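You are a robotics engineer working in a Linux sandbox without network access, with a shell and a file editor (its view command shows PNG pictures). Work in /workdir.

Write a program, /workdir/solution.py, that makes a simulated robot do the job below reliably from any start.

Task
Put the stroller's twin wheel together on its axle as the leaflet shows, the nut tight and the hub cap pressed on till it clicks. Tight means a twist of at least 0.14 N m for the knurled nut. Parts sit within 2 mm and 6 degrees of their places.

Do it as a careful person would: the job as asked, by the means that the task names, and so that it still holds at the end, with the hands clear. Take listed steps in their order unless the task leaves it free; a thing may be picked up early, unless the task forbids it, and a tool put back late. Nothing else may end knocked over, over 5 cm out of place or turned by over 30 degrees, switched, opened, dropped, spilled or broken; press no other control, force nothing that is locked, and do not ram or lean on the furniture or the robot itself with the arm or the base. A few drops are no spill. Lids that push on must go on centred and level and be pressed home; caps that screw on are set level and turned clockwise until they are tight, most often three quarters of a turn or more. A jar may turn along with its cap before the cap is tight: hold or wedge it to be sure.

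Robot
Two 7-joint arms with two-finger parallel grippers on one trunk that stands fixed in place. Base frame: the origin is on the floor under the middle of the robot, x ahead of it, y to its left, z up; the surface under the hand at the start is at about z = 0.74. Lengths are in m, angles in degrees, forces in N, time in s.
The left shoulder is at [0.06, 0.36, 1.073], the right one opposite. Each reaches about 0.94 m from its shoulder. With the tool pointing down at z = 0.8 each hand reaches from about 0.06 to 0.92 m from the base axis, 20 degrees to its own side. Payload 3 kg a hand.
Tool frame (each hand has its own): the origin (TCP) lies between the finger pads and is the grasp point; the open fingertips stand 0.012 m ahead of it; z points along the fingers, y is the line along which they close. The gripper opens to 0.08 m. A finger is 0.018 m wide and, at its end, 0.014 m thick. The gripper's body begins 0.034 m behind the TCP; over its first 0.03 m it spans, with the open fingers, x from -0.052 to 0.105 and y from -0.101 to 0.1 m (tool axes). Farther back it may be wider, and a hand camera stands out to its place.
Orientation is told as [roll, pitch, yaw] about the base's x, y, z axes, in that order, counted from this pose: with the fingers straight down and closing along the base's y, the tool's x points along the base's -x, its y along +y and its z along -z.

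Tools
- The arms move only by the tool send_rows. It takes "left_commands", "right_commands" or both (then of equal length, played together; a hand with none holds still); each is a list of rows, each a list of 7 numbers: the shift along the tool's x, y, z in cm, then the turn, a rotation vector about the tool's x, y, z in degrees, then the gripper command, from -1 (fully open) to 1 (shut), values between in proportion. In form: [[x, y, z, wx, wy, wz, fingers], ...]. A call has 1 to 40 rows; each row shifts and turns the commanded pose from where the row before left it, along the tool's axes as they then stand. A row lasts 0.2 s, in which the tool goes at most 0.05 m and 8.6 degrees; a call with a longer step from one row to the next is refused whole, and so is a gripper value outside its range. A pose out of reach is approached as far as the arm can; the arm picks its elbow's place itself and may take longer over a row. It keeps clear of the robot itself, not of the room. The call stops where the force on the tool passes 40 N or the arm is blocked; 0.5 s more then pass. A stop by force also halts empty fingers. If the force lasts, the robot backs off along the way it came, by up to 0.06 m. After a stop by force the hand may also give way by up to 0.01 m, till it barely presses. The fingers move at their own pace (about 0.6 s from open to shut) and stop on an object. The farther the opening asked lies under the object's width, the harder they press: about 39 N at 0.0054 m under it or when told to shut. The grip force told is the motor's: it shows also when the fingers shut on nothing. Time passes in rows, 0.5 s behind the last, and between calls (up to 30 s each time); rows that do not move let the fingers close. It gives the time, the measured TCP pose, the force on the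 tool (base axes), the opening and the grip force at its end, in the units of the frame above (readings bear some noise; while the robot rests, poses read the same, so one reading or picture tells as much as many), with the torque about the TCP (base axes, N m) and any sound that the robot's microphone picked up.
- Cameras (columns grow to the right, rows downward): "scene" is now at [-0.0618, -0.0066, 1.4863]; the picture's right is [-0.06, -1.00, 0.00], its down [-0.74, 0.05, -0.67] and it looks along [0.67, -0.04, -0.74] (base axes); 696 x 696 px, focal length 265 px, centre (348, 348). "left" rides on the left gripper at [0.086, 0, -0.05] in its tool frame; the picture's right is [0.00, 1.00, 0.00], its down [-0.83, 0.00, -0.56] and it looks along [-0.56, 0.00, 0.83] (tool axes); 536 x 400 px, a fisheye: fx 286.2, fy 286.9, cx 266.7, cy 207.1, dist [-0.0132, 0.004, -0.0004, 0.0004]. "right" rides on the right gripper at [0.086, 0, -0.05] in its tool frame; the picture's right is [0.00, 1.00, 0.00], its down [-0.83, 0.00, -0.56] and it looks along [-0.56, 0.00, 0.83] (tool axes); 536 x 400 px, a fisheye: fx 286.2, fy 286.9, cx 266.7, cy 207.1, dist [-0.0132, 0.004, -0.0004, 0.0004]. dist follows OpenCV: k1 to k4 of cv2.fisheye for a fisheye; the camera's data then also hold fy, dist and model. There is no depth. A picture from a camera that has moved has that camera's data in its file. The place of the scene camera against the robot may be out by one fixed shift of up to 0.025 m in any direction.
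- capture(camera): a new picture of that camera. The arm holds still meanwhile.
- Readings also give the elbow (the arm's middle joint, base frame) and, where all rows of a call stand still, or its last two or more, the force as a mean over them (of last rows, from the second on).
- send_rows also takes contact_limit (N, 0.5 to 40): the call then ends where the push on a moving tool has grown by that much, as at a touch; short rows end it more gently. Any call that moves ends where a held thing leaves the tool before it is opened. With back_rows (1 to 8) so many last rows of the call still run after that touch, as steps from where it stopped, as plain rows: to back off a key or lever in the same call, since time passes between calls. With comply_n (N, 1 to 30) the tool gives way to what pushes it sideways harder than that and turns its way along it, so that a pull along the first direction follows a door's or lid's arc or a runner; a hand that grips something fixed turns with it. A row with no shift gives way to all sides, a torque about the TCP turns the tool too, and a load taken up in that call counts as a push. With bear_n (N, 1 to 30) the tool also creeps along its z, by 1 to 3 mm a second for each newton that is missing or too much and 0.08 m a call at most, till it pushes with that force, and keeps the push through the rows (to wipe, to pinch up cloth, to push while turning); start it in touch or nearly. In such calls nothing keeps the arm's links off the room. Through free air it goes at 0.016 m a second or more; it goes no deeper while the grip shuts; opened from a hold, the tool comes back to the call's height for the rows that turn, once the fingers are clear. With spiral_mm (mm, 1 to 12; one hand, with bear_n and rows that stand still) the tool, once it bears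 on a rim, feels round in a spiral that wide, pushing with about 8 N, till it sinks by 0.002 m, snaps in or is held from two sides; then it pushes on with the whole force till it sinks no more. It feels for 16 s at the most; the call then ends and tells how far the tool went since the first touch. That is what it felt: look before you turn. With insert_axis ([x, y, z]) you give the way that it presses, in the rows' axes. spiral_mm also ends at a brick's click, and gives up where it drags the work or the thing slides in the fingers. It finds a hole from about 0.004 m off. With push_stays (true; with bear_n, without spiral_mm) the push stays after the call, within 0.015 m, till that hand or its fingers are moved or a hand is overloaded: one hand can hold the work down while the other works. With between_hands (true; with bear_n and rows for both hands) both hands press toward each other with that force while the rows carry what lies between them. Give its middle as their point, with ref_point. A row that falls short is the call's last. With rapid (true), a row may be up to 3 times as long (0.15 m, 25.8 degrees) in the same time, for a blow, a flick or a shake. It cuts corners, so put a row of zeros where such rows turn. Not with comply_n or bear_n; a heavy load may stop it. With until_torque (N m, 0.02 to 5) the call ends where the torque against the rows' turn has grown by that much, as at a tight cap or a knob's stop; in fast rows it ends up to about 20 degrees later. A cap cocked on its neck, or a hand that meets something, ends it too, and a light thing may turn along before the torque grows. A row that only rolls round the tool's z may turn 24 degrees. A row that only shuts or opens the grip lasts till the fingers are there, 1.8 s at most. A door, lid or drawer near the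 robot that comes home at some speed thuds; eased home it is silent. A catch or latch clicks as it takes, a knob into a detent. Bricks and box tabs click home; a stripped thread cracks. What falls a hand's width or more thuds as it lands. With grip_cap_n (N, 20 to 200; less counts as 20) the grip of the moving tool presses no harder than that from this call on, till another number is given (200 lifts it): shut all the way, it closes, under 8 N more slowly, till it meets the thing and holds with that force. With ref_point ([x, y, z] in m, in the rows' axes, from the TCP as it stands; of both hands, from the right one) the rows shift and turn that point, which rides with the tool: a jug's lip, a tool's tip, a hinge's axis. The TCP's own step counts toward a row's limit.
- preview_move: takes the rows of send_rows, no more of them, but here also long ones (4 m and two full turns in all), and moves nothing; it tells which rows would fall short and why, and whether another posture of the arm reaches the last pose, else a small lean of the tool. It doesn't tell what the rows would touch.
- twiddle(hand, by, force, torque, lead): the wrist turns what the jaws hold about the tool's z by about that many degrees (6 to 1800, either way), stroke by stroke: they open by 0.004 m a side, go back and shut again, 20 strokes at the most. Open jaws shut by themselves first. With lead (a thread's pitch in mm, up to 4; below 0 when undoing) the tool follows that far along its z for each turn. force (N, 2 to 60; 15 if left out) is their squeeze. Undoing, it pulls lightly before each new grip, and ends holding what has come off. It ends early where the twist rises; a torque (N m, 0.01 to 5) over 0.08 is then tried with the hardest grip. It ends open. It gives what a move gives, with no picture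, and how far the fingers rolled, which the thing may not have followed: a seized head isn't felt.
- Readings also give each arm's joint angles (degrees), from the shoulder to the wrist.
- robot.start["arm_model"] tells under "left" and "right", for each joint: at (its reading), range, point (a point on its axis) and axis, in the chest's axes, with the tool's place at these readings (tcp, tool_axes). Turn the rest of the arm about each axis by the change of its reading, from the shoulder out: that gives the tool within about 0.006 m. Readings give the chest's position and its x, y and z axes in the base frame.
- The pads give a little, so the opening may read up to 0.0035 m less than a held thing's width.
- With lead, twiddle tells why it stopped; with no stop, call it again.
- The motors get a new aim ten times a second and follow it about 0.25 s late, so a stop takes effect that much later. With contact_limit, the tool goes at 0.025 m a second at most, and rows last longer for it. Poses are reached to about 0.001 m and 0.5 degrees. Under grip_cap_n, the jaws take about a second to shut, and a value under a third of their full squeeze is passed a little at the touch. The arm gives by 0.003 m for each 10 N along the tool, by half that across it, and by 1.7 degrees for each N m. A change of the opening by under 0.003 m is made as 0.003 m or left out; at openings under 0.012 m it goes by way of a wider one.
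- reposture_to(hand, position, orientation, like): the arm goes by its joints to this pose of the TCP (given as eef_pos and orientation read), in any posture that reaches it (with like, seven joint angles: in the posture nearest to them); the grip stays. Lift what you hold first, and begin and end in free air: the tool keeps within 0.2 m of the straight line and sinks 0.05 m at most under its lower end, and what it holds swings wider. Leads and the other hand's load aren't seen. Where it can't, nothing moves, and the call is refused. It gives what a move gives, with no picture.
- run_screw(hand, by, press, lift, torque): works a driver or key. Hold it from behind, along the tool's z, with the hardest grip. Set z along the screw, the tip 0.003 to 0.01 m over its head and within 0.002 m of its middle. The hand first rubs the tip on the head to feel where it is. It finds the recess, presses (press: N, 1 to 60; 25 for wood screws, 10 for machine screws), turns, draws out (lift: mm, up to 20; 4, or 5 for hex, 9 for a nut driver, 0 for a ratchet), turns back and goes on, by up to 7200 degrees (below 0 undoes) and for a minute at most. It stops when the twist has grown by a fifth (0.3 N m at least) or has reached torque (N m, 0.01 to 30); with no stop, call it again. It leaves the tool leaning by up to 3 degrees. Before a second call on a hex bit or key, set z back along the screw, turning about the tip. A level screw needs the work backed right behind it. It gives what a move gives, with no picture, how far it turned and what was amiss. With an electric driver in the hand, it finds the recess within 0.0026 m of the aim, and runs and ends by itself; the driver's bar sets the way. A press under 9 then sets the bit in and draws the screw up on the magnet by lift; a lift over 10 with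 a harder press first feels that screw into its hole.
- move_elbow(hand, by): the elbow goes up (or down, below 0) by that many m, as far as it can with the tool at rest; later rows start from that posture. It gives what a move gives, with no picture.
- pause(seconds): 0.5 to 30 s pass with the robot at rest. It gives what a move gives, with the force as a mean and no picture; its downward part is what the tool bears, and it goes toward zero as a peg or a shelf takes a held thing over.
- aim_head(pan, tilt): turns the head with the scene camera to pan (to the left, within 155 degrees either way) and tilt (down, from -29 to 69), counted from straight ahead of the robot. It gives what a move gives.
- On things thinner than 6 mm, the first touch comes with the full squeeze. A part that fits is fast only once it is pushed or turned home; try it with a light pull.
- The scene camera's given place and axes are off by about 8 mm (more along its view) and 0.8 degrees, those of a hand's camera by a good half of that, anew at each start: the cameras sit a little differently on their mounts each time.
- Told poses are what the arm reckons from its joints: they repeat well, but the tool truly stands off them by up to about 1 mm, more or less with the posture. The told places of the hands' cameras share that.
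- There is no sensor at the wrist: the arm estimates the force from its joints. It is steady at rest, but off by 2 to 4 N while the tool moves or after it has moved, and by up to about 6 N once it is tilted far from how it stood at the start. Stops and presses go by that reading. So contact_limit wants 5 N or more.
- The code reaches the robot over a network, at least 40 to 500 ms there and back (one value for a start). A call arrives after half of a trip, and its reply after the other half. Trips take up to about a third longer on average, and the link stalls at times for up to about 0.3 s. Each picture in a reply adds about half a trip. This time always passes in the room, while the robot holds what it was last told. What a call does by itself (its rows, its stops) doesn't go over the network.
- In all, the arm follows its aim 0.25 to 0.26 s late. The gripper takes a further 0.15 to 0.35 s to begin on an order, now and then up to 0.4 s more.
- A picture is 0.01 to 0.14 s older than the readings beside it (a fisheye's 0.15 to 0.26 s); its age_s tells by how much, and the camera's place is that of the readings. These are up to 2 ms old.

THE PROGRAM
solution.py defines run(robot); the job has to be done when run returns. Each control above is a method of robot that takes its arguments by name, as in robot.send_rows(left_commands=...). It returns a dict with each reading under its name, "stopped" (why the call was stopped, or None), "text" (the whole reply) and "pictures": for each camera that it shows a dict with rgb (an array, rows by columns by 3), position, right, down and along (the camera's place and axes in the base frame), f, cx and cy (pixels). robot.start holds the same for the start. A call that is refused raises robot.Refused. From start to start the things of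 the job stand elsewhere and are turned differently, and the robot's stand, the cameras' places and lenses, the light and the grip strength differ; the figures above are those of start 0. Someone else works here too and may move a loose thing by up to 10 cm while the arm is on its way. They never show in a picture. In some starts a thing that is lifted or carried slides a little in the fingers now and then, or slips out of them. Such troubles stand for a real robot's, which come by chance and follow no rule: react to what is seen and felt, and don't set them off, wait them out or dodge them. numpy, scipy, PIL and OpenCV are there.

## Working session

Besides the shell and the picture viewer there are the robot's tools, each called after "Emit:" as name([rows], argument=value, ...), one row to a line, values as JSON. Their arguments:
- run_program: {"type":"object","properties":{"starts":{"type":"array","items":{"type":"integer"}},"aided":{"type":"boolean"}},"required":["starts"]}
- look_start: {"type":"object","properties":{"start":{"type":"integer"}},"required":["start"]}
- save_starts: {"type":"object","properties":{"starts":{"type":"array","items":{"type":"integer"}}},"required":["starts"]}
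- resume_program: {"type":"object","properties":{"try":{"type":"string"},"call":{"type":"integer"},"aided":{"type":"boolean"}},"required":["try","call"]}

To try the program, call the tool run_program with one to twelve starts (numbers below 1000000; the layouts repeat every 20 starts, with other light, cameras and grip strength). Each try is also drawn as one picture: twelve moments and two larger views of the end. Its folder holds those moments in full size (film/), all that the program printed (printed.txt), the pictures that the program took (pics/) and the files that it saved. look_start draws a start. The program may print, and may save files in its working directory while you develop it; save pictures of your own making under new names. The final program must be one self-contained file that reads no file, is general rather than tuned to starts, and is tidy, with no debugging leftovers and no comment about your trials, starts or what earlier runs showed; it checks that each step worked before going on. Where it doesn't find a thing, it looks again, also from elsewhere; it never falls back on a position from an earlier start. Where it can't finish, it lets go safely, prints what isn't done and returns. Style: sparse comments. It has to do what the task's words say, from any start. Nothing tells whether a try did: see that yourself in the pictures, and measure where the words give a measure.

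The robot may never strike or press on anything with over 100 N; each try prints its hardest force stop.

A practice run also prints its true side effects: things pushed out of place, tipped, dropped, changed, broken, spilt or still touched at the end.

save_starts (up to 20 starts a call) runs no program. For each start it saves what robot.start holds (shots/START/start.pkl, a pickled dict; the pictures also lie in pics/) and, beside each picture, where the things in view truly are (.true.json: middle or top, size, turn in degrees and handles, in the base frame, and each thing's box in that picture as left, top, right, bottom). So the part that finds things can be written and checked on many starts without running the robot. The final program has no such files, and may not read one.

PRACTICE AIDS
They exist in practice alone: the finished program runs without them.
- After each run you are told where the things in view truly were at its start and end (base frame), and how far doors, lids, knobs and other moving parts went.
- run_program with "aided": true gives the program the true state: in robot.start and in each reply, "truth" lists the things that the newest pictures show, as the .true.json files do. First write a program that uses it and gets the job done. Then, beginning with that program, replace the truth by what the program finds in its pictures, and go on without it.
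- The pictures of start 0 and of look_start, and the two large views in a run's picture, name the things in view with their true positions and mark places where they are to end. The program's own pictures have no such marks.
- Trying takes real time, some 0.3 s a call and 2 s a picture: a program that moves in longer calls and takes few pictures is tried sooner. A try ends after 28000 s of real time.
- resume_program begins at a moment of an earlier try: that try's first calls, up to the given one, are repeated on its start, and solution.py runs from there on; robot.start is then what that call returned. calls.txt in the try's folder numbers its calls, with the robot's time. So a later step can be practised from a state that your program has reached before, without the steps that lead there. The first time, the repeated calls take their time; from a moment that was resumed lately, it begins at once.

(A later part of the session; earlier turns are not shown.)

```bash
cd /workdir; cat src/60_job.py
```

```text
# ---------------------------------------------------------------- the job

SURVEYS = [([(0.46, 0.26), (0.68, 0.28), (0.66, 0.06)], 0.98),
           ([(0.48, 0.12), (0.62, 0.33), (0.72, 0.14)], 0.97),
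           ([(0.44, 0.2), (0.56, 0.08), (0.74, 0.3), (0.72, 0.08)], 0.95)]
CLOSE_SURVEY = [(0.42, 0.05), (0.46, 0.27), (0.6, 0.35), (0.78, 0.32), (0.76, 0.08), (0.6, 0.1)]
SEATED = 3.5 * MM
UNTHREADED = 5.5 * MM
PITCH = 1.25 * MM
TIGHT = 0.2
STROKES = 50
TROUBLES = (Setback, ValueError, IndexError, cv2.error)


def note(*words):
    pass


def joined(views_by_arm):
    return [view for views in views_by_arm.values() for view in views]


class Job:
    def __init__(self, robot):
        readings = dict(robot.start)
        self.arms = [Arm(robot, hand, readings) for hand in ("right", "left")]
        self.bench = None
        self.axle_seen_by = None
        self.strokes = iter(range(STROKES))
        self.driven = False

    @property
    def axle(self):
        return self.bench.axle

    @property
    def tip(self):
        return self.axle.top

    def arms_near(self, place):
        return sorted(self.arms, key=lambda arm: apart(place, arm.shoulder))

    def attempt(self, step, *args):
        """Runs a step and tells whether it worked. If not, the hands are left empty and clear."""
        try:
            step(*args)
            return True
        except TROUBLES as trouble:
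            note("SETBACK", trouble)
            self.recover()
            return False

    def recover(self):
        self.axle_seen_by = None
        for arm in self.arms:
            arm.aim = arm.pose
            with suppress(Setback):
                if arm.thing and not self.on_axle(arm.carried):
                    arm.rise(TRAVEL, 0.01)
                    self.lay_down(arm)
            with suppress(Setback):
                if arm.thing and not self.on_axle(arm.carried):
                    arm.lower(arm.aim.shifted((TABLE - arm.carried.foot) * UP))
            with suppress(Setback):
                if arm.opening == 0:
                    arm.let_go()
                arm.rise(TRAVEL, 0.01)

    # ---- getting about

    def follow(self, arm, goal):
        """Goes to the goal through free air, by a way nearer to the robot if reach or obstacles call for it."""
        heights = self.bench and self.bench.heights(10 * MM)

        def trouble(route):
            poses = [pose for a, b in zip([arm.aim, *route], route) for pose in arm.path(a, b, 0.02)]
            excess = [arm.stretch(pose) - WRIST_REACH for pose in poses]
            excess += [self.bench.lift_needed(heights, pose.place(BODY)) for pose in poses if self.bench]
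            return np.clip(excess, 0, None).sum()

        routes = [[pose.shifted([x - pose.p[0], 0, 0]) for pose in (arm.aim, goal) if pose.p[0] > x] + [goal]
                  for x in (1.0, 0.76, 0.68, 0.6, 0.52, 0.44)]
        for waypoint in min(routes, key=trouble):
            for leg in arm.path(arm.aim, waypoint, 0.3, 60):
                arm.straighten()
                stopped = arm.move(leg, 0.03 if arm.thing else 0.04)
                if stopped:
                    raise Setback(f"the {arm.hand} hand was stopped on its way ({stopped})")
        arm.straighten()

    def park(self, arm):
        if apart(arm.aim.p, arm.home.p) > 0.01:
            arm.rise(TRAVEL)
            self.follow(arm, arm.home)

    def travel(self, arm, goal):
        """Goes to the goal, or to a safe height over it, with the other arm out of the way."""
        self.park(self.arms[self.arms[0] is arm])
        safe = max(TRAVEL, *(0.885 - (BODY @ pose.R.T)[:, 2].min() for pose in (arm.aim, goal)))
        arm.rise(safe)
        self.follow(arm, goal.shifted(max(0, safe - goal.p[2]) * UP))

    def view_from(self, arm, place, yaw):
        """A view from a place, or from as near to it as the hand can get."""
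        pose = tool_pose(place, yaw)
        heights = self.bench and self.bench.heights(15 * MM)
        for _ in range(80):
            blocked = self.bench and self.bench.lift_needed(heights, pose.place(BODY)) > 0
            if arm.stretch(pose) < WRIST_REACH - 0.01 and pose.p[1] * SIDE[arm.hand] > -ACROSS and not blocked:
                break
            pose = pose.shifted(0.005 * unit((arm.shoulder * [1, 0.8, 1] - pose.p) * [1, 1, 0]))
        self.travel(arm, pose)
        return arm.look()

    def views_of(self, place, turned=0, arm=None):
        """Two views of a place from above, from a little apart."""
        arm = arm or self.arms_near(place)[0]
        arm.opening = OPEN
        yaw = arm.middle_yaw(place) + (45 - turned) * SIDE[arm.hand]
        R = tool_pose(place, yaw).R
        offsets = ([-45 * MM, 40 * MM, 0], [-25 * MM, -40 * MM, 0])
        return [self.view_from(arm, np.r_[place[:2], TRAVEL] + R @ offset, yaw) for offset in offsets]

    # ---- getting to know the bench

    def survey(self, spots, height, yaw=0):
        """Each hand's views of the table, from spots on its own side."""
        views = {}
        for arm in self.arms:
            arm.opening, side = OPEN, SIDE[arm.hand]
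            views[arm] = [self.view_from(arm, [x, y * side, height], yaw * side) for x, y in spots]
            arm.cast = colour_cast(views[arm]) if arm.cast is None else arm.cast
            for view in views[arm]:
                view.cast = arm.cast
        return views

    def calibrate(self, arm):
        """Learns how the camera sits on the hand from views all round the axle wheel."""
        centre, side, views = self.axle.pose.p, SIDE[arm.hand], []
        for twist, height, aside in ((100, 0.92, 0), (45, 0.96, 0.09), (45, 0.96, -0.09), (10, 0.92, 0),
                                     (-35, 0.99, 0), (-80, 0.92, 0)):
            yaw = arm.middle_yaw(centre) + twist * side
            place = np.r_[centre[:2], height] + aside * yaw_turn(yaw)[:, 1]
            views.append(self.view_from(arm, place, yaw))
        fix, pose, share = calibrate(views, self.axle.pose, arm.mount_fix, self.axle.foot)
        level = BOARD if pose.tilt < 1.5 and self.bench.level_for(WHEEL, pose.p) == BOARD else TABLE
        fix, pose, share = calibrate(views, pose, fix, level)
        note("calibrate", arm.hand, np.round(fix[:3] / MM, 1), np.round(np.degrees(fix[3:]), 2), "share %.2f" % share, Thing(AXLE, pose))
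        if share < 0.7:
            raise Setback(f"the {arm.hand} camera's views of the axle wheel do not agree")
        arm.mount_fix, self.axle_seen_by = fix, arm
        self.axle.pose = pose if pose.tilt > 1.5 else Pose(pose.p)

    def take_stock(self, spots, height):
        """Maps the bench, calibrates the hands' cameras on the axle wheel and lists the parts."""
        views = self.survey(spots, height)
        self.bench = Bench(joined(views))
        self.bench.find_axle(joined(views))
        for arm in self.arms[::-1]:
            self.calibrate(arm)
            for view in views[arm]:
                view.remount(arm.mount_fix)
        self.bench = Bench(joined(views), self.axle)
        self.bench.find_parts(joined(views))
        note("stock", *self.bench.things)

    def inspect(self, thing):
        """Measures a thing from close by, following it if it was moved. Tells whether it is there."""
        place, others = thing.pose.p, self.bench.without(thing)
        for turned in (0, 60):
            for _ in range(2):
                views = self.views_of(place, turned)
                found = [locate(s, views, self.bench.lowest_near(s.pose.p, thing.kind.sweep + 15 * MM))
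                         for s in others.candidates(thing.kind, views, place)[:3]]
                note("inspect", *found)
                best = max((t for t in found if t.score > SURE and not others.taken(t.middle)), default=None,
                           key=lambda t: t.score - apart(t.pose.p, place))
                if best is None:
                    break
                if apart(best.pose.p, place) < 0.03:
                    if best.lying and best.kind in (NUT, CAP):
                        best.inverted = self.mouth_on_top(best) if best.kind is CAP else best.up @ thing.up < 0
                    thing.pose = pedal_turn(best) if best.kind is BRACKET else best.pose
                    thing.lost, thing.inverted = False, bool(best.inverted)
                    return True
                place = best.pose.p
        return False

    def mouth_on_top(self, cap):
        """Looks at both ends of a cap on its side. Tells whether the open one is where its pose has the top."""
        arm, (x, y, _) = self.arms_near(cap.middle)[0], cap.pose.axis
        yaw = arm.middle_yaw(cap.middle)
        yaw += (np.degrees(np.arctan2(-x, y)) - yaw + 90) % 180 - 90
        above = np.r_[cap.middle[:2], TRAVEL] + 0.04 * yaw_turn(yaw)[:, 0]
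        top, bottom = (openness(cap, end, self.view_from(arm, above + 0.11 * end.axis * [1, 1, 0], yaw))
                       for end in (cap.pose, cap.other_end))
        return top > bottom

    def look_everywhere(self, last_place):
        """Yields views of the table, then of where each wheel stood, then of the table from another side."""
        views = joined(self.survey(CLOSE_SURVEY, 0.97))
        self.bench.map_bare(views)
        yield views
        wheels = [t for t in self.bench.things if t.kind.radius == WHEEL.radius and not t.lost]
        for wheel in sorted(wheels, key=lambda t: apart(t.pose.p, last_place)):
            place = wheel.pose.p
            if any(self.attempt(self.shake_out, wheel) for _ in range(2)):
                yield self.views_of(place) + self.views_of(place, 90)
        yield joined(self.survey(CLOSE_SURVEY, 0.94, -60))

    def find(self, thing):
        """Measures a thing where it is believed to be, or else searches for it."""
        if self.inspect(thing):
            return
        thing.lose(thing.pose.p)
        tried = []
        for views in self.look_everywhere(thing.pose.p):
            for sighting in self.bench.without(thing).candidates(thing.kind, views)[:4]:
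                note("sighting", sighting)
                if sighting.score > 0.3 and all(apart(sighting.pose.p, place) > 0.015 for place in tried):
                    tried.append(sighting.pose.p)
                    thing.lose(sighting.pose.p)
                    if self.inspect(thing):
                        return
        thing.lose(self.tip)
        raise Setback(f"the {thing.kind.name} is not to be found")

    def track_axle(self, arm, views):
        """Measures where the axle stands from the rim of its upper wheel. Tells whether it is still near."""
        guess, fits = self.axle.pose, []
        for kind in (AXLE, TWIN) if self.bench.next_kind is WHEEL else (self.axle.kind,):
            spread = leeway(3, 3, 0.2, 0.02, 0.02, 1) if kind is AXLE else leeway(3, 3, 1, 1, 1, 1)
            for start in (guess, *best_guesses(kind.edges, views[0], [guess], lattice((10, 10, 0), 1), 1)):
                pose, share = fit(kind.edges, views, start, spread)
                fits.append((share, pose.place(kind.bands_at * UP)))
        share, centre = max(fits, key=lambda f: f[0])
        note("axle", arm.hand, "moved", np.round((centre - guess.p)[:2] / MM, 2), "share %.2f" % share, np.round([f[0] for f in fits], 2))
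        self.axle_seen_by = arm if share > 0.25 else None
        if self.axle_seen_by:
            self.axle.pose = Pose(np.r_[centre[:2], guess.p[2]])
        return bool(self.axle_seen_by)

    def sight_axle(self, arm):
        """Makes sure of the axle's place as this arm reckons it, following the wheel if it was moved."""
        if self.axle_seen_by is arm:
            return
        if self.axle.lost or not self.track_axle(arm, self.views_of(self.tip, arm=arm)):
            self.find(self.axle)
            self.stand_axle()

    # ---- taking and laying down

    def last_look(self, thing, arm):
        """Measures a thing from just over it. Returns by how much it lies off the place that was planned for."""
        on_axle = self.on_axle(thing)
        if on_axle and thing.inverted:
            return np.zeros(3)
        level = thing.pose.tilt < 1 and not on_axle
        spread = leeway(3, 3, 0.05, 0.05, 0.05, 0.05) if level else leeway(1.5, 1.5, 1, 3, 3, 3)
        pose, share = fit(thing.edges, [arm.look()], thing.pose, spread, reaches=(5, 3, 2, 1.5, 1.2))
        shift = (Thing(thing.kind, pose).top - thing.top) * [1, 1, 0]
        note("pregrasp", np.round(shift / MM, 2), "share %.2f" % share)
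        if share < 0.25 or np.linalg.norm(shift) > 4 * MM:
            raise Setback(f"the {thing.kind.name} is not where it was")
        thing.pose = pose
        return shift

    def close_on(self, thing, grip):
        """Goes down round a thing, with a last look on the way, and grips it."""
        kind, arm = thing.kind, grip.arm
        top = max(place[2] for place, _ in thing.discs())
        lowest = grip.tool.place(finger_points(kind.width, grip.opening))[:, 2].min()
        poised = grip.tool.shifted((top + 8 * MM - lowest) * UP)
        arm.opening = OPEN if kind.width < 30 * MM else grip.opening
        self.travel(arm, poised)
        if arm.lower(poised, 5 * MM, 10):
            raise Setback(f"something is in the way over the {kind.name}")
        shift = self.last_look(thing, arm)
        arm.opening = grip.opening
        arm.move(poised.shifted(shift), rest=2)
        arm.settle()
        if arm.lower(grip.tool.shifted(shift - 4 * MM * grip.grounded * UP), 1.2 * MM):
            note("touch %.1f" % ((arm.pose.p[2] - grip.tool.p[2]) / MM))
            if arm.pose.p[2] > grip.tool.p[2] + 2.5 * MM:
                tips = [[0, side * (grip.opening / 2 + 7 * MM), FINGERTIP] for side in (1, -1)]
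                self.bench.bumps = list(arm.pose.place(np.array(tips)))
                raise Setback(f"the fingers met something at the {kind.name}")
            arm.rise(arm.aim.p[2] + 0.5 * MM)
        arm.rise(grip.tool.p[2] - 1.5 * MM)
        arm.rest()
        self.bench.bumps = []
        arm.clasp(thing)

    def check_neighbours(self, thing):
        """Follows up the parts that may have been moved next to a thing, where the fingers met something."""
        for other in self.bench.things:
            place = other.pose.p
            if other not in (thing, self.axle) and apart(place, thing.pose.p) < 0.14 + other.kind.sweep:
                if self.inspect(other) and apart(place, other.pose.p) > 0.015:
                    self.bench.bumps = []

    def tip_over(self, bracket):
        """Draws a bracket that lies on its side over on to its face, if there is room for that."""
        plan = plan_tipping(self.bench, self.arms_near(bracket.middle), bracket)
        note("TIP", plan and (plan[0].hand, np.round(plan[0].angles(plan[1][0]))), bracket)
        if plan:
            arm, poses = plan
            arm.opening = OPEN
            self.travel(arm, poses[0])
            if arm.lower(poses[0]):
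                raise Setback(f"the fingers met something at the {bracket.kind.name}")
< truncated lines 312-345 >
...m.lower(goal.shifted(-3 * MM * UP), 0.8 * MM, 6)
        note("laid", (arm.pose.p - goal.p) / MM, np.round(arm.angles(goal)), arm.carried)
        arm.let_go()
        # The nut's two faces look alike, so on its side it keeps the pose that tells them apart.
        if not (thing.kind is NUT and thing.lying):
            top = np.r_[thing.middle[:2], bench.floor[bench.grid.index(thing.middle)] + thing.kind.height]
            thing.pose = Pose(top, upright(thing.pose.R, UP))

    def move_aside(self, thing, least=0.0, make_room=True):
        self.lay_down(self.pick_up(thing, make_room).arm, least)

    def make_room(self, thing):
        """Moves the neighbour that is in the way of gripping a thing."""
        def gap(other):
            return apart(other.pose.p, thing.pose.p) - other.kind.sweep

        near = sorted((t for t in self.bench.things if t is not thing and not t.lost and gap(t) < 0.12), key=gap)
        culprits = [t for t in near if plan_grip(self.bench.without(t), self.arms, thing)]
        note("ROOM", *culprits)
        for other in (culprits or near)[:2]:
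            if self.attempt(self.move_aside, other, 0.08, False):
                return

    def shake_out(self, wheel):
        """Lifts a wheel, tips out what may lie in it and stands it elsewhere."""
        arm = self.pick_up(wheel, False).arm
        arm.rise(arm.aim.p[2] + 0.045, 0.01)
        level, centre = arm.aim, arm.carried.middle
        heights = self.bench.without(wheel).heights(10 * MM)
        for roll in (40, -40):
            poses = [Pose(centre + R @ (level.p - centre), R @ level.R)
                     for R in (turn(np.radians(k * roll) * level.R[:, 0]) for k in (0.5, 1, 0.5, 0))]
            if all(arm.reaches(p) and self.bench.lift_needed(heights, p.place(BODY)) < 0 for p in poses):
                note("tilt", roll)
                for pose in poses:
                    arm.move(pose, 0.02, rest=1)
        self.lay_down(arm, 0.17)

    def stand_axle(self):
        """Makes the axle wheel lie level where both hands reach it."""
        axle, bench = self.axle, self.bench
        for least in (0, 0, 0.08, 0.12, 0):
            on_edge = 0 < bench.inset(bench.on_board)[bench.grid.index(axle.pose.p)] < 35 * MM
            if axle.pose.tilt < 1 and not on_edge and shared_room(self.tip) > 0:
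                return
            self.attempt(self.move_aside, axle, least)
            self.find(axle)
        raise Setback("the axle wheel could not be laid level")

    def clear_round_axle(self):
        """Moves away the small parts that the hand could no longer get at under the bracket and the upper wheel."""
        for thing in self.bench.things:
            if thing.kind in (WASHER, BEARING, NUT, CAP) and apart(thing.pose.p, self.tip) < 0.165:
                self.attempt(self.move_aside, thing)

    def fetch(self, thing):
        """Takes a part in a grip that is fit for the axle, laying it better first if need be. Returns the arm."""
        for least in (0, 0.03, 0, 0.06, 0.09):
            self.sight_axle(self.arms_near(thing.pose.p)[0])
            grip = self.pick_up(thing)
            if grip.firm:
                return grip.arm
            self.lay_down(grip.arm, least)
        raise Setback(f"the {thing.kind.name} could not be gripped squarely")

    # ---- on the axle

    def on_axle(self, part):
        return not part.kind.handle and apart(part.middle, self.tip) < 3.5 * MM and part.foot < self.tip[2] + 1 * MM

    def sunk(self, arm):
        """How far the held part's foot is below the tip of the axle."""
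        return self.tip[2] - arm.carried.pose.p[2] + arm.thing.kind.height

    def sink(self, arm, depth, step, force=6):
        return arm.lower(arm.aim.shifted((self.sunk(arm) - depth) * UP), step, force)

    def measure_hold(self, arm, views):
        """Measures how the part lies in the hand. Tells whether it was plain to see."""
        hold, share = fit_in_hand(arm.thing.kind, arm.hold, views)
        note("in hand", np.round(hold.step_from(arm.hold) * [1e3, 1e3, 1e3, 57.3, 57.3, 57.3], 1), "share %.2f" % share, Held(arm, arm.thing.kind, hold))
        if share > 0.25:
            arm.hold = hold
        return share > 0.25

    def line_up(self, arm):
        """Brings the held part upright over the axle, its foot just above the tip."""
        kind = arm.thing.kind
        yaw = plan_threading(self.bench, arm, self.tip + kind.height * UP)

        def above(gap):
            return over(self.tip + (kind.height + gap) * UP, yaw, arm.hold)

        beside = above(0.03)
        self.travel(arm, beside.shifted(-55 * MM * unit(beside.R[:, 0] * [1, 1, 0])))
        views = [arm.look()]
        arm.move(above(0.03), 0.02)
        arm.move(above(14 * MM), 0.01)
        views.append(arm.look())
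        if not self.track_axle(arm, views):
            raise Setback("the axle wheel is not where it was")
        if not self.measure_hold(arm, views):
            raise Setback(f"the {kind.name} lies badly in the fingers")
        arm.move(above(3 * MM), 5 * MM, rest=1)
        arm.settle()

    def enter(self, arm):
        """Sets the held part's hole on the tip of the axle, and sees that it is really on."""
        kind = arm.thing.kind
        for _ in range(3):
            self.line_up(arm)
            met = self.sink(arm, 7 * MM, 0.8 * MM)
            note("enter", met, "%.1f" % (self.sunk(arm) / MM), arm.read("wrist_force"))
            caught = met and self.sunk(arm) < 4 * MM
            if caught and kind is not NUT:
                arm.feel_round(3)
                note("SPIRAL", "%.1f" % (self.sunk(arm) / MM), arm.readings["stopped"])
            views = [arm.look()]
            if caught:
                self.track_axle(arm, views)
            plain, off = self.measure_hold(arm, views), apart(arm.carried.middle, self.tip)
            note("entered? off %.1f sunk %.1f tilt %.1f" % (off / MM, self.sunk(arm) / MM, arm.carried.pose.tilt))
            if kind is NUT and plain and off < 1.8 * MM and arm.carried.pose.tilt < 4:
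                return
            if kind is not NUT and plain and off < 3.5 * MM and self.sunk(arm) > 3 * MM:
                return
            note("NOT ENTERED")
            arm.rise(arm.aim.p[2] + max(0, self.sunk(arm)) + 0.015, 3 * MM)
        raise Setback(f"the {kind.name} did not go on the axle")

    def slide_down(self, arm, seat):
        """Takes the held part down the axle as far as the hand can go, and lets it slide home."""
        kind, tool, sunk = arm.thing.kind, arm.pose, self.sunk(arm)
        below = self.axle.pose.p[2] + max([0] + [top for k, top in self.bench.stack if k.radius > kind.width / 2])
        palm = (30 * MM - 6 * MM * np.hypot(*tool.axis[:2]) + tool.local(self.tip)[2]) / abs(tool.axis[2])
        fingers = tool.place(finger_points(kind.width, kind.width))[:, 2].min() - below - 1.5 * MM
        home = self.axle.kind.handle - seat + kind.height - 1 * MM
        depth = min(sunk + palm, sunk + fingers, home)
        if depth > sunk + 0.5 * MM:
            met = self.sink(arm, depth, 1.5 * MM)
            note("sink", met, "%.1f" % ((depth - self.sunk(arm)) / MM), arm.read("wrist_force"))
            if met and kind in (BRACKET, WHEEL) and self.sunk(arm) < depth - 3 * MM:
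                arm.feel_round(2)
                note("SPIRAL", "%.1f" % ((depth - self.sunk(arm)) / MM), arm.readings["stopped"])
        self.axle.pose = Pose(np.r_[arm.carried.middle[:2], self.axle.pose.p[2]])
        arm.let_go()

    def wind(self, arm, span, step, **options):
        """Turns the held nut clockwise by so many degrees, bearing on it so that the wheel does not turn along."""
        steps = np.outer([0] * 4 + [-step] * int(span // step), np.r_[0, 0, 0, np.radians(arm.hold.axis)])
        push = float(np.clip(0.45 * arm.read("grasp_force"), 10, 14))
        arm.bear(steps, push, ref_point=arm.hold.p.tolist(), **options)
        note("  wind %.0f left %.0f z %.4f" % (span, arm.twist(arm.pose) + TWIST, arm.pose.p[2]), arm.read("moment"), arm.read("wrist_force"), arm.width, bool(arm.readings['stopped']))

    def thread_takes(self, arm):
        """Starts the held nut. The wrong way up, it slides down over the thread instead."""
        self.wind(arm, 48, 8)
        if self.sunk(arm) > UNTHREADED:
            self.measure_hold(arm, [arm.look()])
        note("thread: sunk %.1f" % (self.sunk(arm) / MM))
        return self.sunk(arm) < UNTHREADED

    def stroke(self, arm, beyond):
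        """Turns the nut till it resists, and some degrees on. Returns the twist that falls away as the jaws open."""
        self.wind(arm, min(arm.twist(arm.pose) + TWIST - 14 - beyond, 288), 8, until_torque=0.25)
        width = arm.width
        self.wind(arm, beyond, 2)
        if arm.width < width - 0.3 * MM:
            # Sliding off the nut's corners, the jaws can draw it back.
            self.wind(arm, 14, 2)
        loaded = arm.read("moment")[2]
        arm.unclasp()
        note("  twist %.2f" % (loaded - arm.read("moment")[2]), "spring %.1f" % (arm.angles(arm.aim)[0] - arm.angles(arm.pose)[0]))
        return loaded - arm.read("moment")[2]

    def screw_down(self, arm, seat):
        """Runs the held nut down till it is tight. Joint friction can feign a twist, so it must last over strokes."""
        nut, top, borne = arm.thing, arm.carried.pose.p[2], 0.0
        for _ in self.strokes:
            start = arm.twist(arm.pose)
            twist = self.stroke(arm, 16 if borne else 6)
            borne = borne + twist if twist > TIGHT / 2 else 0.0
            if twist > TIGHT and borne > 4 * TIGHT:
                arm.withdraw()
                return
            top = max(top - PITCH * (start - arm.twist(arm.pose)) / 360, self.axle.pose.p[2] + seat)
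            # Jaws that slip round a tight nut walk off its middle.
            centre = self.tip if self.track_axle(arm, [arm.look()]) else nut.middle
            note("  centre", np.round((centre - nut.middle)[:2] / MM, 1), Thing(NUT, Pose(np.r_[centre[:2], top])))
            nut.pose = Pose(np.r_[centre[:2], top])
            grip = nut.pose.p + (FINGERTIP - NUT.depth) * UP
            arm.rise(grip[2])
            arm.move(tool_pose(grip, arm.middle_yaw(grip) + TWIST - 10))
            arm.lift_elbow()
            arm.rest()
            arm.settle()
            arm.clasp(nut)
        raise Setback("the nut does not get tight")

    def press_home(self, arm, seat):
        """Presses the held cap down over the nut till it clicks."""
        arm.heard = ""
        for force in (8, 14, 22, 30):
            self.sink(arm, self.axle.kind.handle - seat + CAP.height + 10 * MM, 0.8 * MM, force)
            note("cap", force, "%.1f" % (self.sunk(arm) / MM), arm.read("wrist_force"), arm.heard)
            if "snap" in arm.heard or "click" in arm.heard:
                arm.let_go()
                return
        raise Setback("the cap did not click")

    def drive_home(self, arm, seat):
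        {NUT: self.screw_down, CAP: self.press_home}.get(arm.thing.kind, self.slide_down)(arm, seat)
        self.driven = True

    def put_on(self, part, seat):
        arm = self.fetch(part)
        self.enter(arm)
        if part.kind is NUT and not self.thread_takes(arm):
            arm.let_go()
            part.inverted = True
            raise Setback("the thread did not take the nut")
        self.drive_home(arm, seat)

    def coax(self, part, seat):
        """Helps on a part that is on the axle but not home: by hand, or out of the hand's reach by shaking.

        An inverted nut is drawn off aslant and stood on its side, to be turned on from there.
        """
        grip = plan_grip(self.bench, self.arms_near(self.tip), part, cramped=part.inverted)
        note("COAX", grip and (grip.arm.hand, np.round(grip.arm.angles(grip.tool))), part)
        if grip and part.inverted:
            self.close_on(part, grip)
            grip.arm.rise(grip.arm.aim.p[2] + 0.02, 2 * MM)
            self.lay_down(grip.arm)
        elif grip and grip.firm:
            self.close_on(part, grip)
            self.drive_home(grip.arm, seat)
        else:
            self.shake_out(self.axle)
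            part.lose(self.tip)

    def rise_on_axle(self, part, seat):
        """Looks for a part on the axle from several sides. Returns how far it is above its seat, or None."""
        arm = self.axle_seen_by or self.arms_near(self.tip)[0]
        twist = np.clip(arm.twist(arm.aim), -140, 140)
        arm.opening = OPEN
        for turns in ((0, 70), (140, 105), (35, 175)):
            self.sight_axle(arm)
            yaws = arm.middle_yaw(self.tip) + twist - np.copysign(turns, twist)
            views = [self.view_from(arm, np.r_[self.tip[:2], TRAVEL], yaw) for yaw in yaws]
            if not self.track_axle(arm, views):
                continue
            rise = height_on_axle(part.kind, self.axle.pose.shifted(seat * UP), self.tip, views)
            note("on axle", rise and round(rise / MM, 1), Thing(part.kind, self.axle.pose.shifted((seat + (rise or 0)) * UP)))
            if rise is not None:
                part.pose, part.lost = Pose(self.axle.pose.p + (seat + rise) * UP, upright(part.pose.R, UP)), False
                return rise
        part.lose(self.tip)
        return None

    def mount(self, kind, seat):
        """Puts the next part on the axle, and does not leave off till it is seen in its place."""
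        part = min((t for t in self.bench.things if t.kind is kind), key=lambda t: apart(t.pose.p, self.tip) - t.lost)
        rise = None
        for _ in range(9):
            self.driven = False
            self.attempt(self.put_on if rise is None else self.coax, part, seat)
            rise = self.rise_on_axle(part, seat) if apart(part.pose.p, self.tip) < 0.03 else None
            if rise is not None and rise < SEATED and (self.driven or kind not in (NUT, CAP)):
                self.bench.add_to_axle(part, seat)
                return
        raise Setback(f"the {kind.name} could not be put in its place")

    def work(self):
        for arm in self.arms:
            arm.move(tool_pose([min(arm.aim.p[0], 0.46), arm.aim.p[1], 0.98]))
        if not any(self.attempt(self.take_stock, *survey) for survey in SURVEYS):
            raise Setback("the wheel with the axle was not found")
        self.stand_axle()
        for kind, seat in STEPS:
            note("==", kind.name)
            if kind is BRACKET:
                self.clear_round_axle()
            self.mount(kind, seat)


def run(robot):
    job = Job(robot)
    try:
        job.work()
        print("The twin wheel is assembled, with the nut tight and the cap clicked on.")
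    except TROUBLES as trouble:
        job.recover()
        left = STEPS[len(job.bench.stack) if job.bench else 0:]
        print(f"Not finished: {trouble}. Still to go on: {', '.join(kind.name for kind, _ in left)}.")
    with suppress(Setback):
        for arm in job.arms:
            job.park(arm)
```

```bash
cd /workdir; sed -n 308,350p src/60_job.py; cat src/50_plan.py
```

```text
            arm.opening = OPEN
            self.travel(arm, poses[0])
            if arm.lower(poses[0]):
                raise Setback(f"the fingers met something at the {bracket.kind.name}")
            arm.settle()
            for pose in poses[1:]:
                arm.move(pose, 2 * MM)
            arm.withdraw()
            self.find(bracket)

    def pick_up(self, thing, make_room=True):
        """Finds a thing and lifts it with the hand that suits best. Returns the grip."""
        if self.bench.bumps:
            self.check_neighbours(thing)
        self.find(thing)
        if thing.kind is BRACKET and thing.lying:
            self.tip_over(thing)
        grip = plan_grip(self.bench, self.arms_near(thing.pose.p), thing)
        if not grip and make_room:
            self.make_room(thing)
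            return self.pick_up(thing, make_room=False)
        if not grip:
            raise Setback(f"there is no room to grip the {thing.kind.name}")
        note("grip", grip.arm.hand, np.round(grip.arm.angles(grip.tool)), "open %.3f firm %d gr %d cost %.1f" % (grip.opening, grip.firm, grip.grounded, grip.cost), thing)
        if thing is self.axle:
            self.axle_seen_by = None
        self.close_on(thing, grip)
        grip.arm.rise(grip.arm.aim.p[2] + 0.02, 5 * MM)
        note("took", grip.arm.width, grip.arm.carried)
        return grip

    def lay_down(self, arm, least=0.0):
        """Stands the held thing on a free spot, at least so far from where it was."""
        bench, thing = self.bench, arm.thing
        goal = plan_set_down(bench, arm, bench.free_spots(thing, arm.hand, least))
        self.travel(arm, goal)
        if not arm.lower(goal.shifted(10 * MM * UP), 5 * MM):
            arm.lower(goal.shifted(-3 * MM * UP), 0.8 * MM, 6)
        note("laid", (arm.pose.p - goal.p) / MM, np.round(arm.angles(goal)), arm.carried)
        arm.let_go()
        # The nut's two faces look alike, so on its side it keeps the pose that tells them apart.
        if not (thing.kind is NUT and thing.lying):
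            top = np.r_[thing.middle[:2], bench.floor[bench.grid.index(thing.middle)] + thing.kind.height]
# ---------------------------------------------------------------- planning grips

LEANS = [*range(-24, 25, 4), 30, 36, 42]


@dataclass
class Grip:
    """A way to take a thing. A firm grip is fit for the axle; a grounded one goes down till the fingertips touch."""
    arm: Arm
    tool: Pose
    opening: float
    firm: bool
    grounded: bool
    cost: float


def upright(R, axis):
    """The turn of the tool, from R, that stands a held part's axis (in tool axes) upright."""
    return turn(swing(R @ axis, UP)) @ R


def approaches(thing, cramped):
    """Poses of the tool round a thing, each with its lean, its awkwardness and how far the jaws are askew."""
    kind, axis = thing.kind, thing.pose.axis
    leans = LEANS + [-30] * (thing.tumbled and kind is CAP) + [-42, -36, -30, -18, -14] * cramped
    variants = [(0, 0)]
    if cramped and kind is BRACKET:
        variants += [(roll, 0) for roll in (8, -8, 14, -14, 20, -20)] + [(0, 6 * MM), (0, -6 * MM)]
    heading = axis if thing.pose.tilt > 1 else thing.pose.R[:, 0]
    for yaw in np.arange(0, 360, 10) + np.degrees(np.arctan2(heading[1], heading[0])):
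        level = tool_pose(thing.top, yaw).R
        skew = abs(level[:, 1] @ axis)
        endwise = thing.lying and cramped and skew > 0.96
        if skew > (0.4 if thing.lying else 0.1) and not endwise:
            continue
        contacts = [thing.top - kind.depth / 2 * axis]
        square = np.degrees(np.arctan2(-level[:, 0] @ axis, axis[2]))
        if thing.lying:
            contacts, square = [thing.middle + k * MM * level[:, 0] for k in (5, 0, -4)[:1 + 2 * cramped]], 0.0
        for contact, lean, (roll, off_centre) in product(contacts, leans, variants):
            R = tool_pose(contact, yaw, square + lean, roll).R
            tool = Pose(contact + R @ [off_centre, 0, kind.depth / 2 - FINGERTIP], R)
            yield tool, lean, 0.2 * abs(roll) + 0.5 * abs(off_centre) / MM, skew


def plan_grip(bench, arms, thing, cramped=False):
    """The best way to take a thing from above without touching anything else, or None."""
    kind = thing.kind
    extra = [(top, 10 * MM) for top in bench.bumps] + (thing.discs()[1:] if kind is BRACKET else [])
    if kind is NUT and thing.inverted and not thing.lying:
        # Any deeper, the fingertips would take the washer along.
        extra += [(thing.other_end.p + 1 * MM * UP, 25 * MM)]
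    tight, roomy = (bench.without(thing).heights(margin * MM, extra) for margin in (1.5, 5))
    around = (bench.without(thing) if kind.handle else bench).heights((3 if cramped else 8) * MM)
    most_lift = kind.depth / 2 + (-2.5 if thing.lying else 2 + cramped if kind is BRACKET else 1) * MM
    grips = []
    for tool, lean, awkward, skew in approaches(thing, cramped):
        able, width = [arm for arm in arms if arm.reaches(tool)], thing.width(tool)
        for play in (18 * MM, (10 + 15 * skew) * MM) if able else ():
            fingers = tool.place(finger_points(width + 4 * MM, width + play))
            lift = max(0, bench.lift_needed(tight, fingers) + 0.8 * MM,
                       bench.lift_needed(around, tool.place(BODY)) + 3 * MM)
            if lift > most_lift:
                continue
            if kind in (NUT, CAP, BRACKET):
                firm = abs(lean) <= (4 if kind is BRACKET else 0) and lift < 2.5 * MM and skew < 0.04
            else:
                firm = abs(lean) <= 16
            firm = firm and not (awkward or thing.tumbled)
            on_arms = kind is BRACKET and lift > 5 * MM
            grounded = on_arms or lift - bench.lift_needed(bench.floor, fingers) < 1 * MM
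            cost = 0.25 * tilt_left(thing.upward(tool)) if thing.tumbled and skew < 0.9 else 0.1 * abs(lean)
            cost += 10 * (not firm) + (1 if kind is CAP or thing.inverted else 3) * (lean < -24)
            cost += awkward + 20 * skew + 0.5 * lift / MM + 0.5 * (play < 18 * MM)
            cost += 1.5 * (bench.lift_needed(roomy, fingers) > lift)
            for arm in able:
                strain = (arm.twist(tool) / 120) ** 2 + 40 * max(0, arm.stretch(tool) - 0.69) + arm.strain(tool)
                strain += 2 * arms.index(arm)
                grips.append(Grip(arm, tool.shifted(lift * UP), width + play, firm, grounded, cost + strain))
    if not grips and not cramped:
        return plan_grip(bench, arms, thing, cramped=True)
    return min(grips, key=lambda g: g.cost, default=None)


def plan_set_down(bench, arm, spots):
    """The tool's pose for standing the held thing on one of the spots, as upright as the hand allows."""
    kind, hold = arm.thing.kind, arm.hold
    tight, around = (bench.without(arm.thing).heights(margin * MM) for margin in (4, 8))
    fingers = finger_points(arm.span, arm.span + 12 * MM)
    yaw_now, pitch_now, _ = arm.angles(arm.aim)
    endwise = arm.span != kind.width
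    pitch_upright = pitch_now * (kind is BRACKET) if endwise else np.clip(pitch_for(hold.axis), -60, 60)
    steady = max(30, np.degrees(np.arctan2(kind.radius, kind.height / 2)) - 12)
    pitches = np.linspace(pitch_upright, pitch_now, int(abs(pitch_upright - pitch_now) / 2.5) + 2)
    options = []
    for (rank, spot), yaw in product(enumerate(spots), yaw_now + np.arange(-180, 180, 15)):
        for pitch in pitches:
            tool = tool_pose([0, 0, 0], yaw, pitch)
            held = Thing(kind, tool @ hold)
            tool = tool.shifted(spot - np.r_[held.middle[:2], held.foot])
            topples = steady < held.pose.tilt < 80 or 114 < held.pose.tilt < 165
            if topples or bench.lift_needed(around, tool.place(BODY)) > -2 * MM or not arm.reaches(tool):
                continue
            drop = max(0, bench.lift_needed(tight, tool.place(fingers)))
            if drop < 5 * MM:
                effort = abs(arm.angles(tool)[0] - yaw_now) / 120 + 10 * arm.strain(tool)
                cost = rank + 3 * max(0, held.pose.tilt - 16) + 15 * max(0, drop / MM - 1) + effort
                options.append((cost, tool.shifted(drop * UP)))
            if drop < 1 * MM:
                break
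    if not options:
        raise Setback(f"there is no room to set the {kind.name} down")
    return min(options, key=lambda o: o[0])[1]


def plan_tipping(bench, arms, bracket):
    """An arm and its poses for drawing a bracket over from its side on to its face with one fingertip, or None."""
    tight, around, landing = (bench.without(bracket).heights(margin * MM) for margin in (3, 8, 20))
    outline = np.array([np.r_[top[:2], bracket.foot + 12 * MM] for top, _ in bracket.discs()])
    options = []
    for arm, side, quarter in product(arms, (1, -1), (90, -90)):
        way = side * unit(bracket.pose.axis * [1, 1, 0])
        pivot = np.r_[bracket.middle[:2], bracket.foot] + BRACKET.height / 2 * way
        tips = [pivot + 36 * MM * (np.sin(a) * way + np.cos(a) * UP) for a in np.radians(range(-11, 50, 10))]
        yaw = np.degrees(np.arctan2(way[1], way[0])) + quarter
        poses = [tool_pose(tip - OPEN / 2 * way + FINGERTIP * UP, yaw) for tip in [tips[0] + 8 * MM * UP, *tips]]
        swept = [(landing, outline + 20 * MM * way)] + [(around, pose.place(BODY)) for pose in poses]
        swept += [(tight, pose.place(finger_points(OPEN, OPEN))) for pose in poses]
        if all(map(arm.reaches, poses)) and all(bench.lift_needed(*space) < 0 for space in swept):
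            options.append((way[0] + (arm.twist(poses[0]) / 120) ** 2 + arm.strain(poses[0]), arm, poses))
    return min(options, key=lambda o: o[0])[1:] if options else None


def over(place, yaw, hold):
    """The tool's pose that holds a part upright with the middle of its top at a place."""
    R = upright(tool_pose(place, yaw).R, hold.axis)
    return Pose(place - R @ hold.p, R)


def plan_threading(bench, arm, place):
    """The yaw for bringing the held part down the axle: within reach, clear of things, with a plain backdrop."""
    kind, around = arm.thing.kind, bench.without(bench.axle).heights(10 * MM)
    options = []
    for yaw in arm.middle_yaw(place) + np.arange(-TWIST + 10, TWIST - 9, 5):
        tool = over(place, yaw, arm.hold)
        if arm.reaches(tool) and bench.lift_needed(around, tool.place(BODY)) < 0:
            cost = (arm.twist(tool) / 120) ** 2 + 2 * max(0, -tool.R[0, 0]) + 20 * max(0, arm.stretch(tool) - 0.66)
            cost += arm.strain(tool) - 3 * (kind is BRACKET) * (tool @ arm.hold).R[1, 0]
            options.append((-yaw if kind is NUT else cost, yaw))
    if not options:
        raise Setback(f"the {arm.hand} hand cannot bring the {kind.name} over the axle")
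    return min(options)[1]
```

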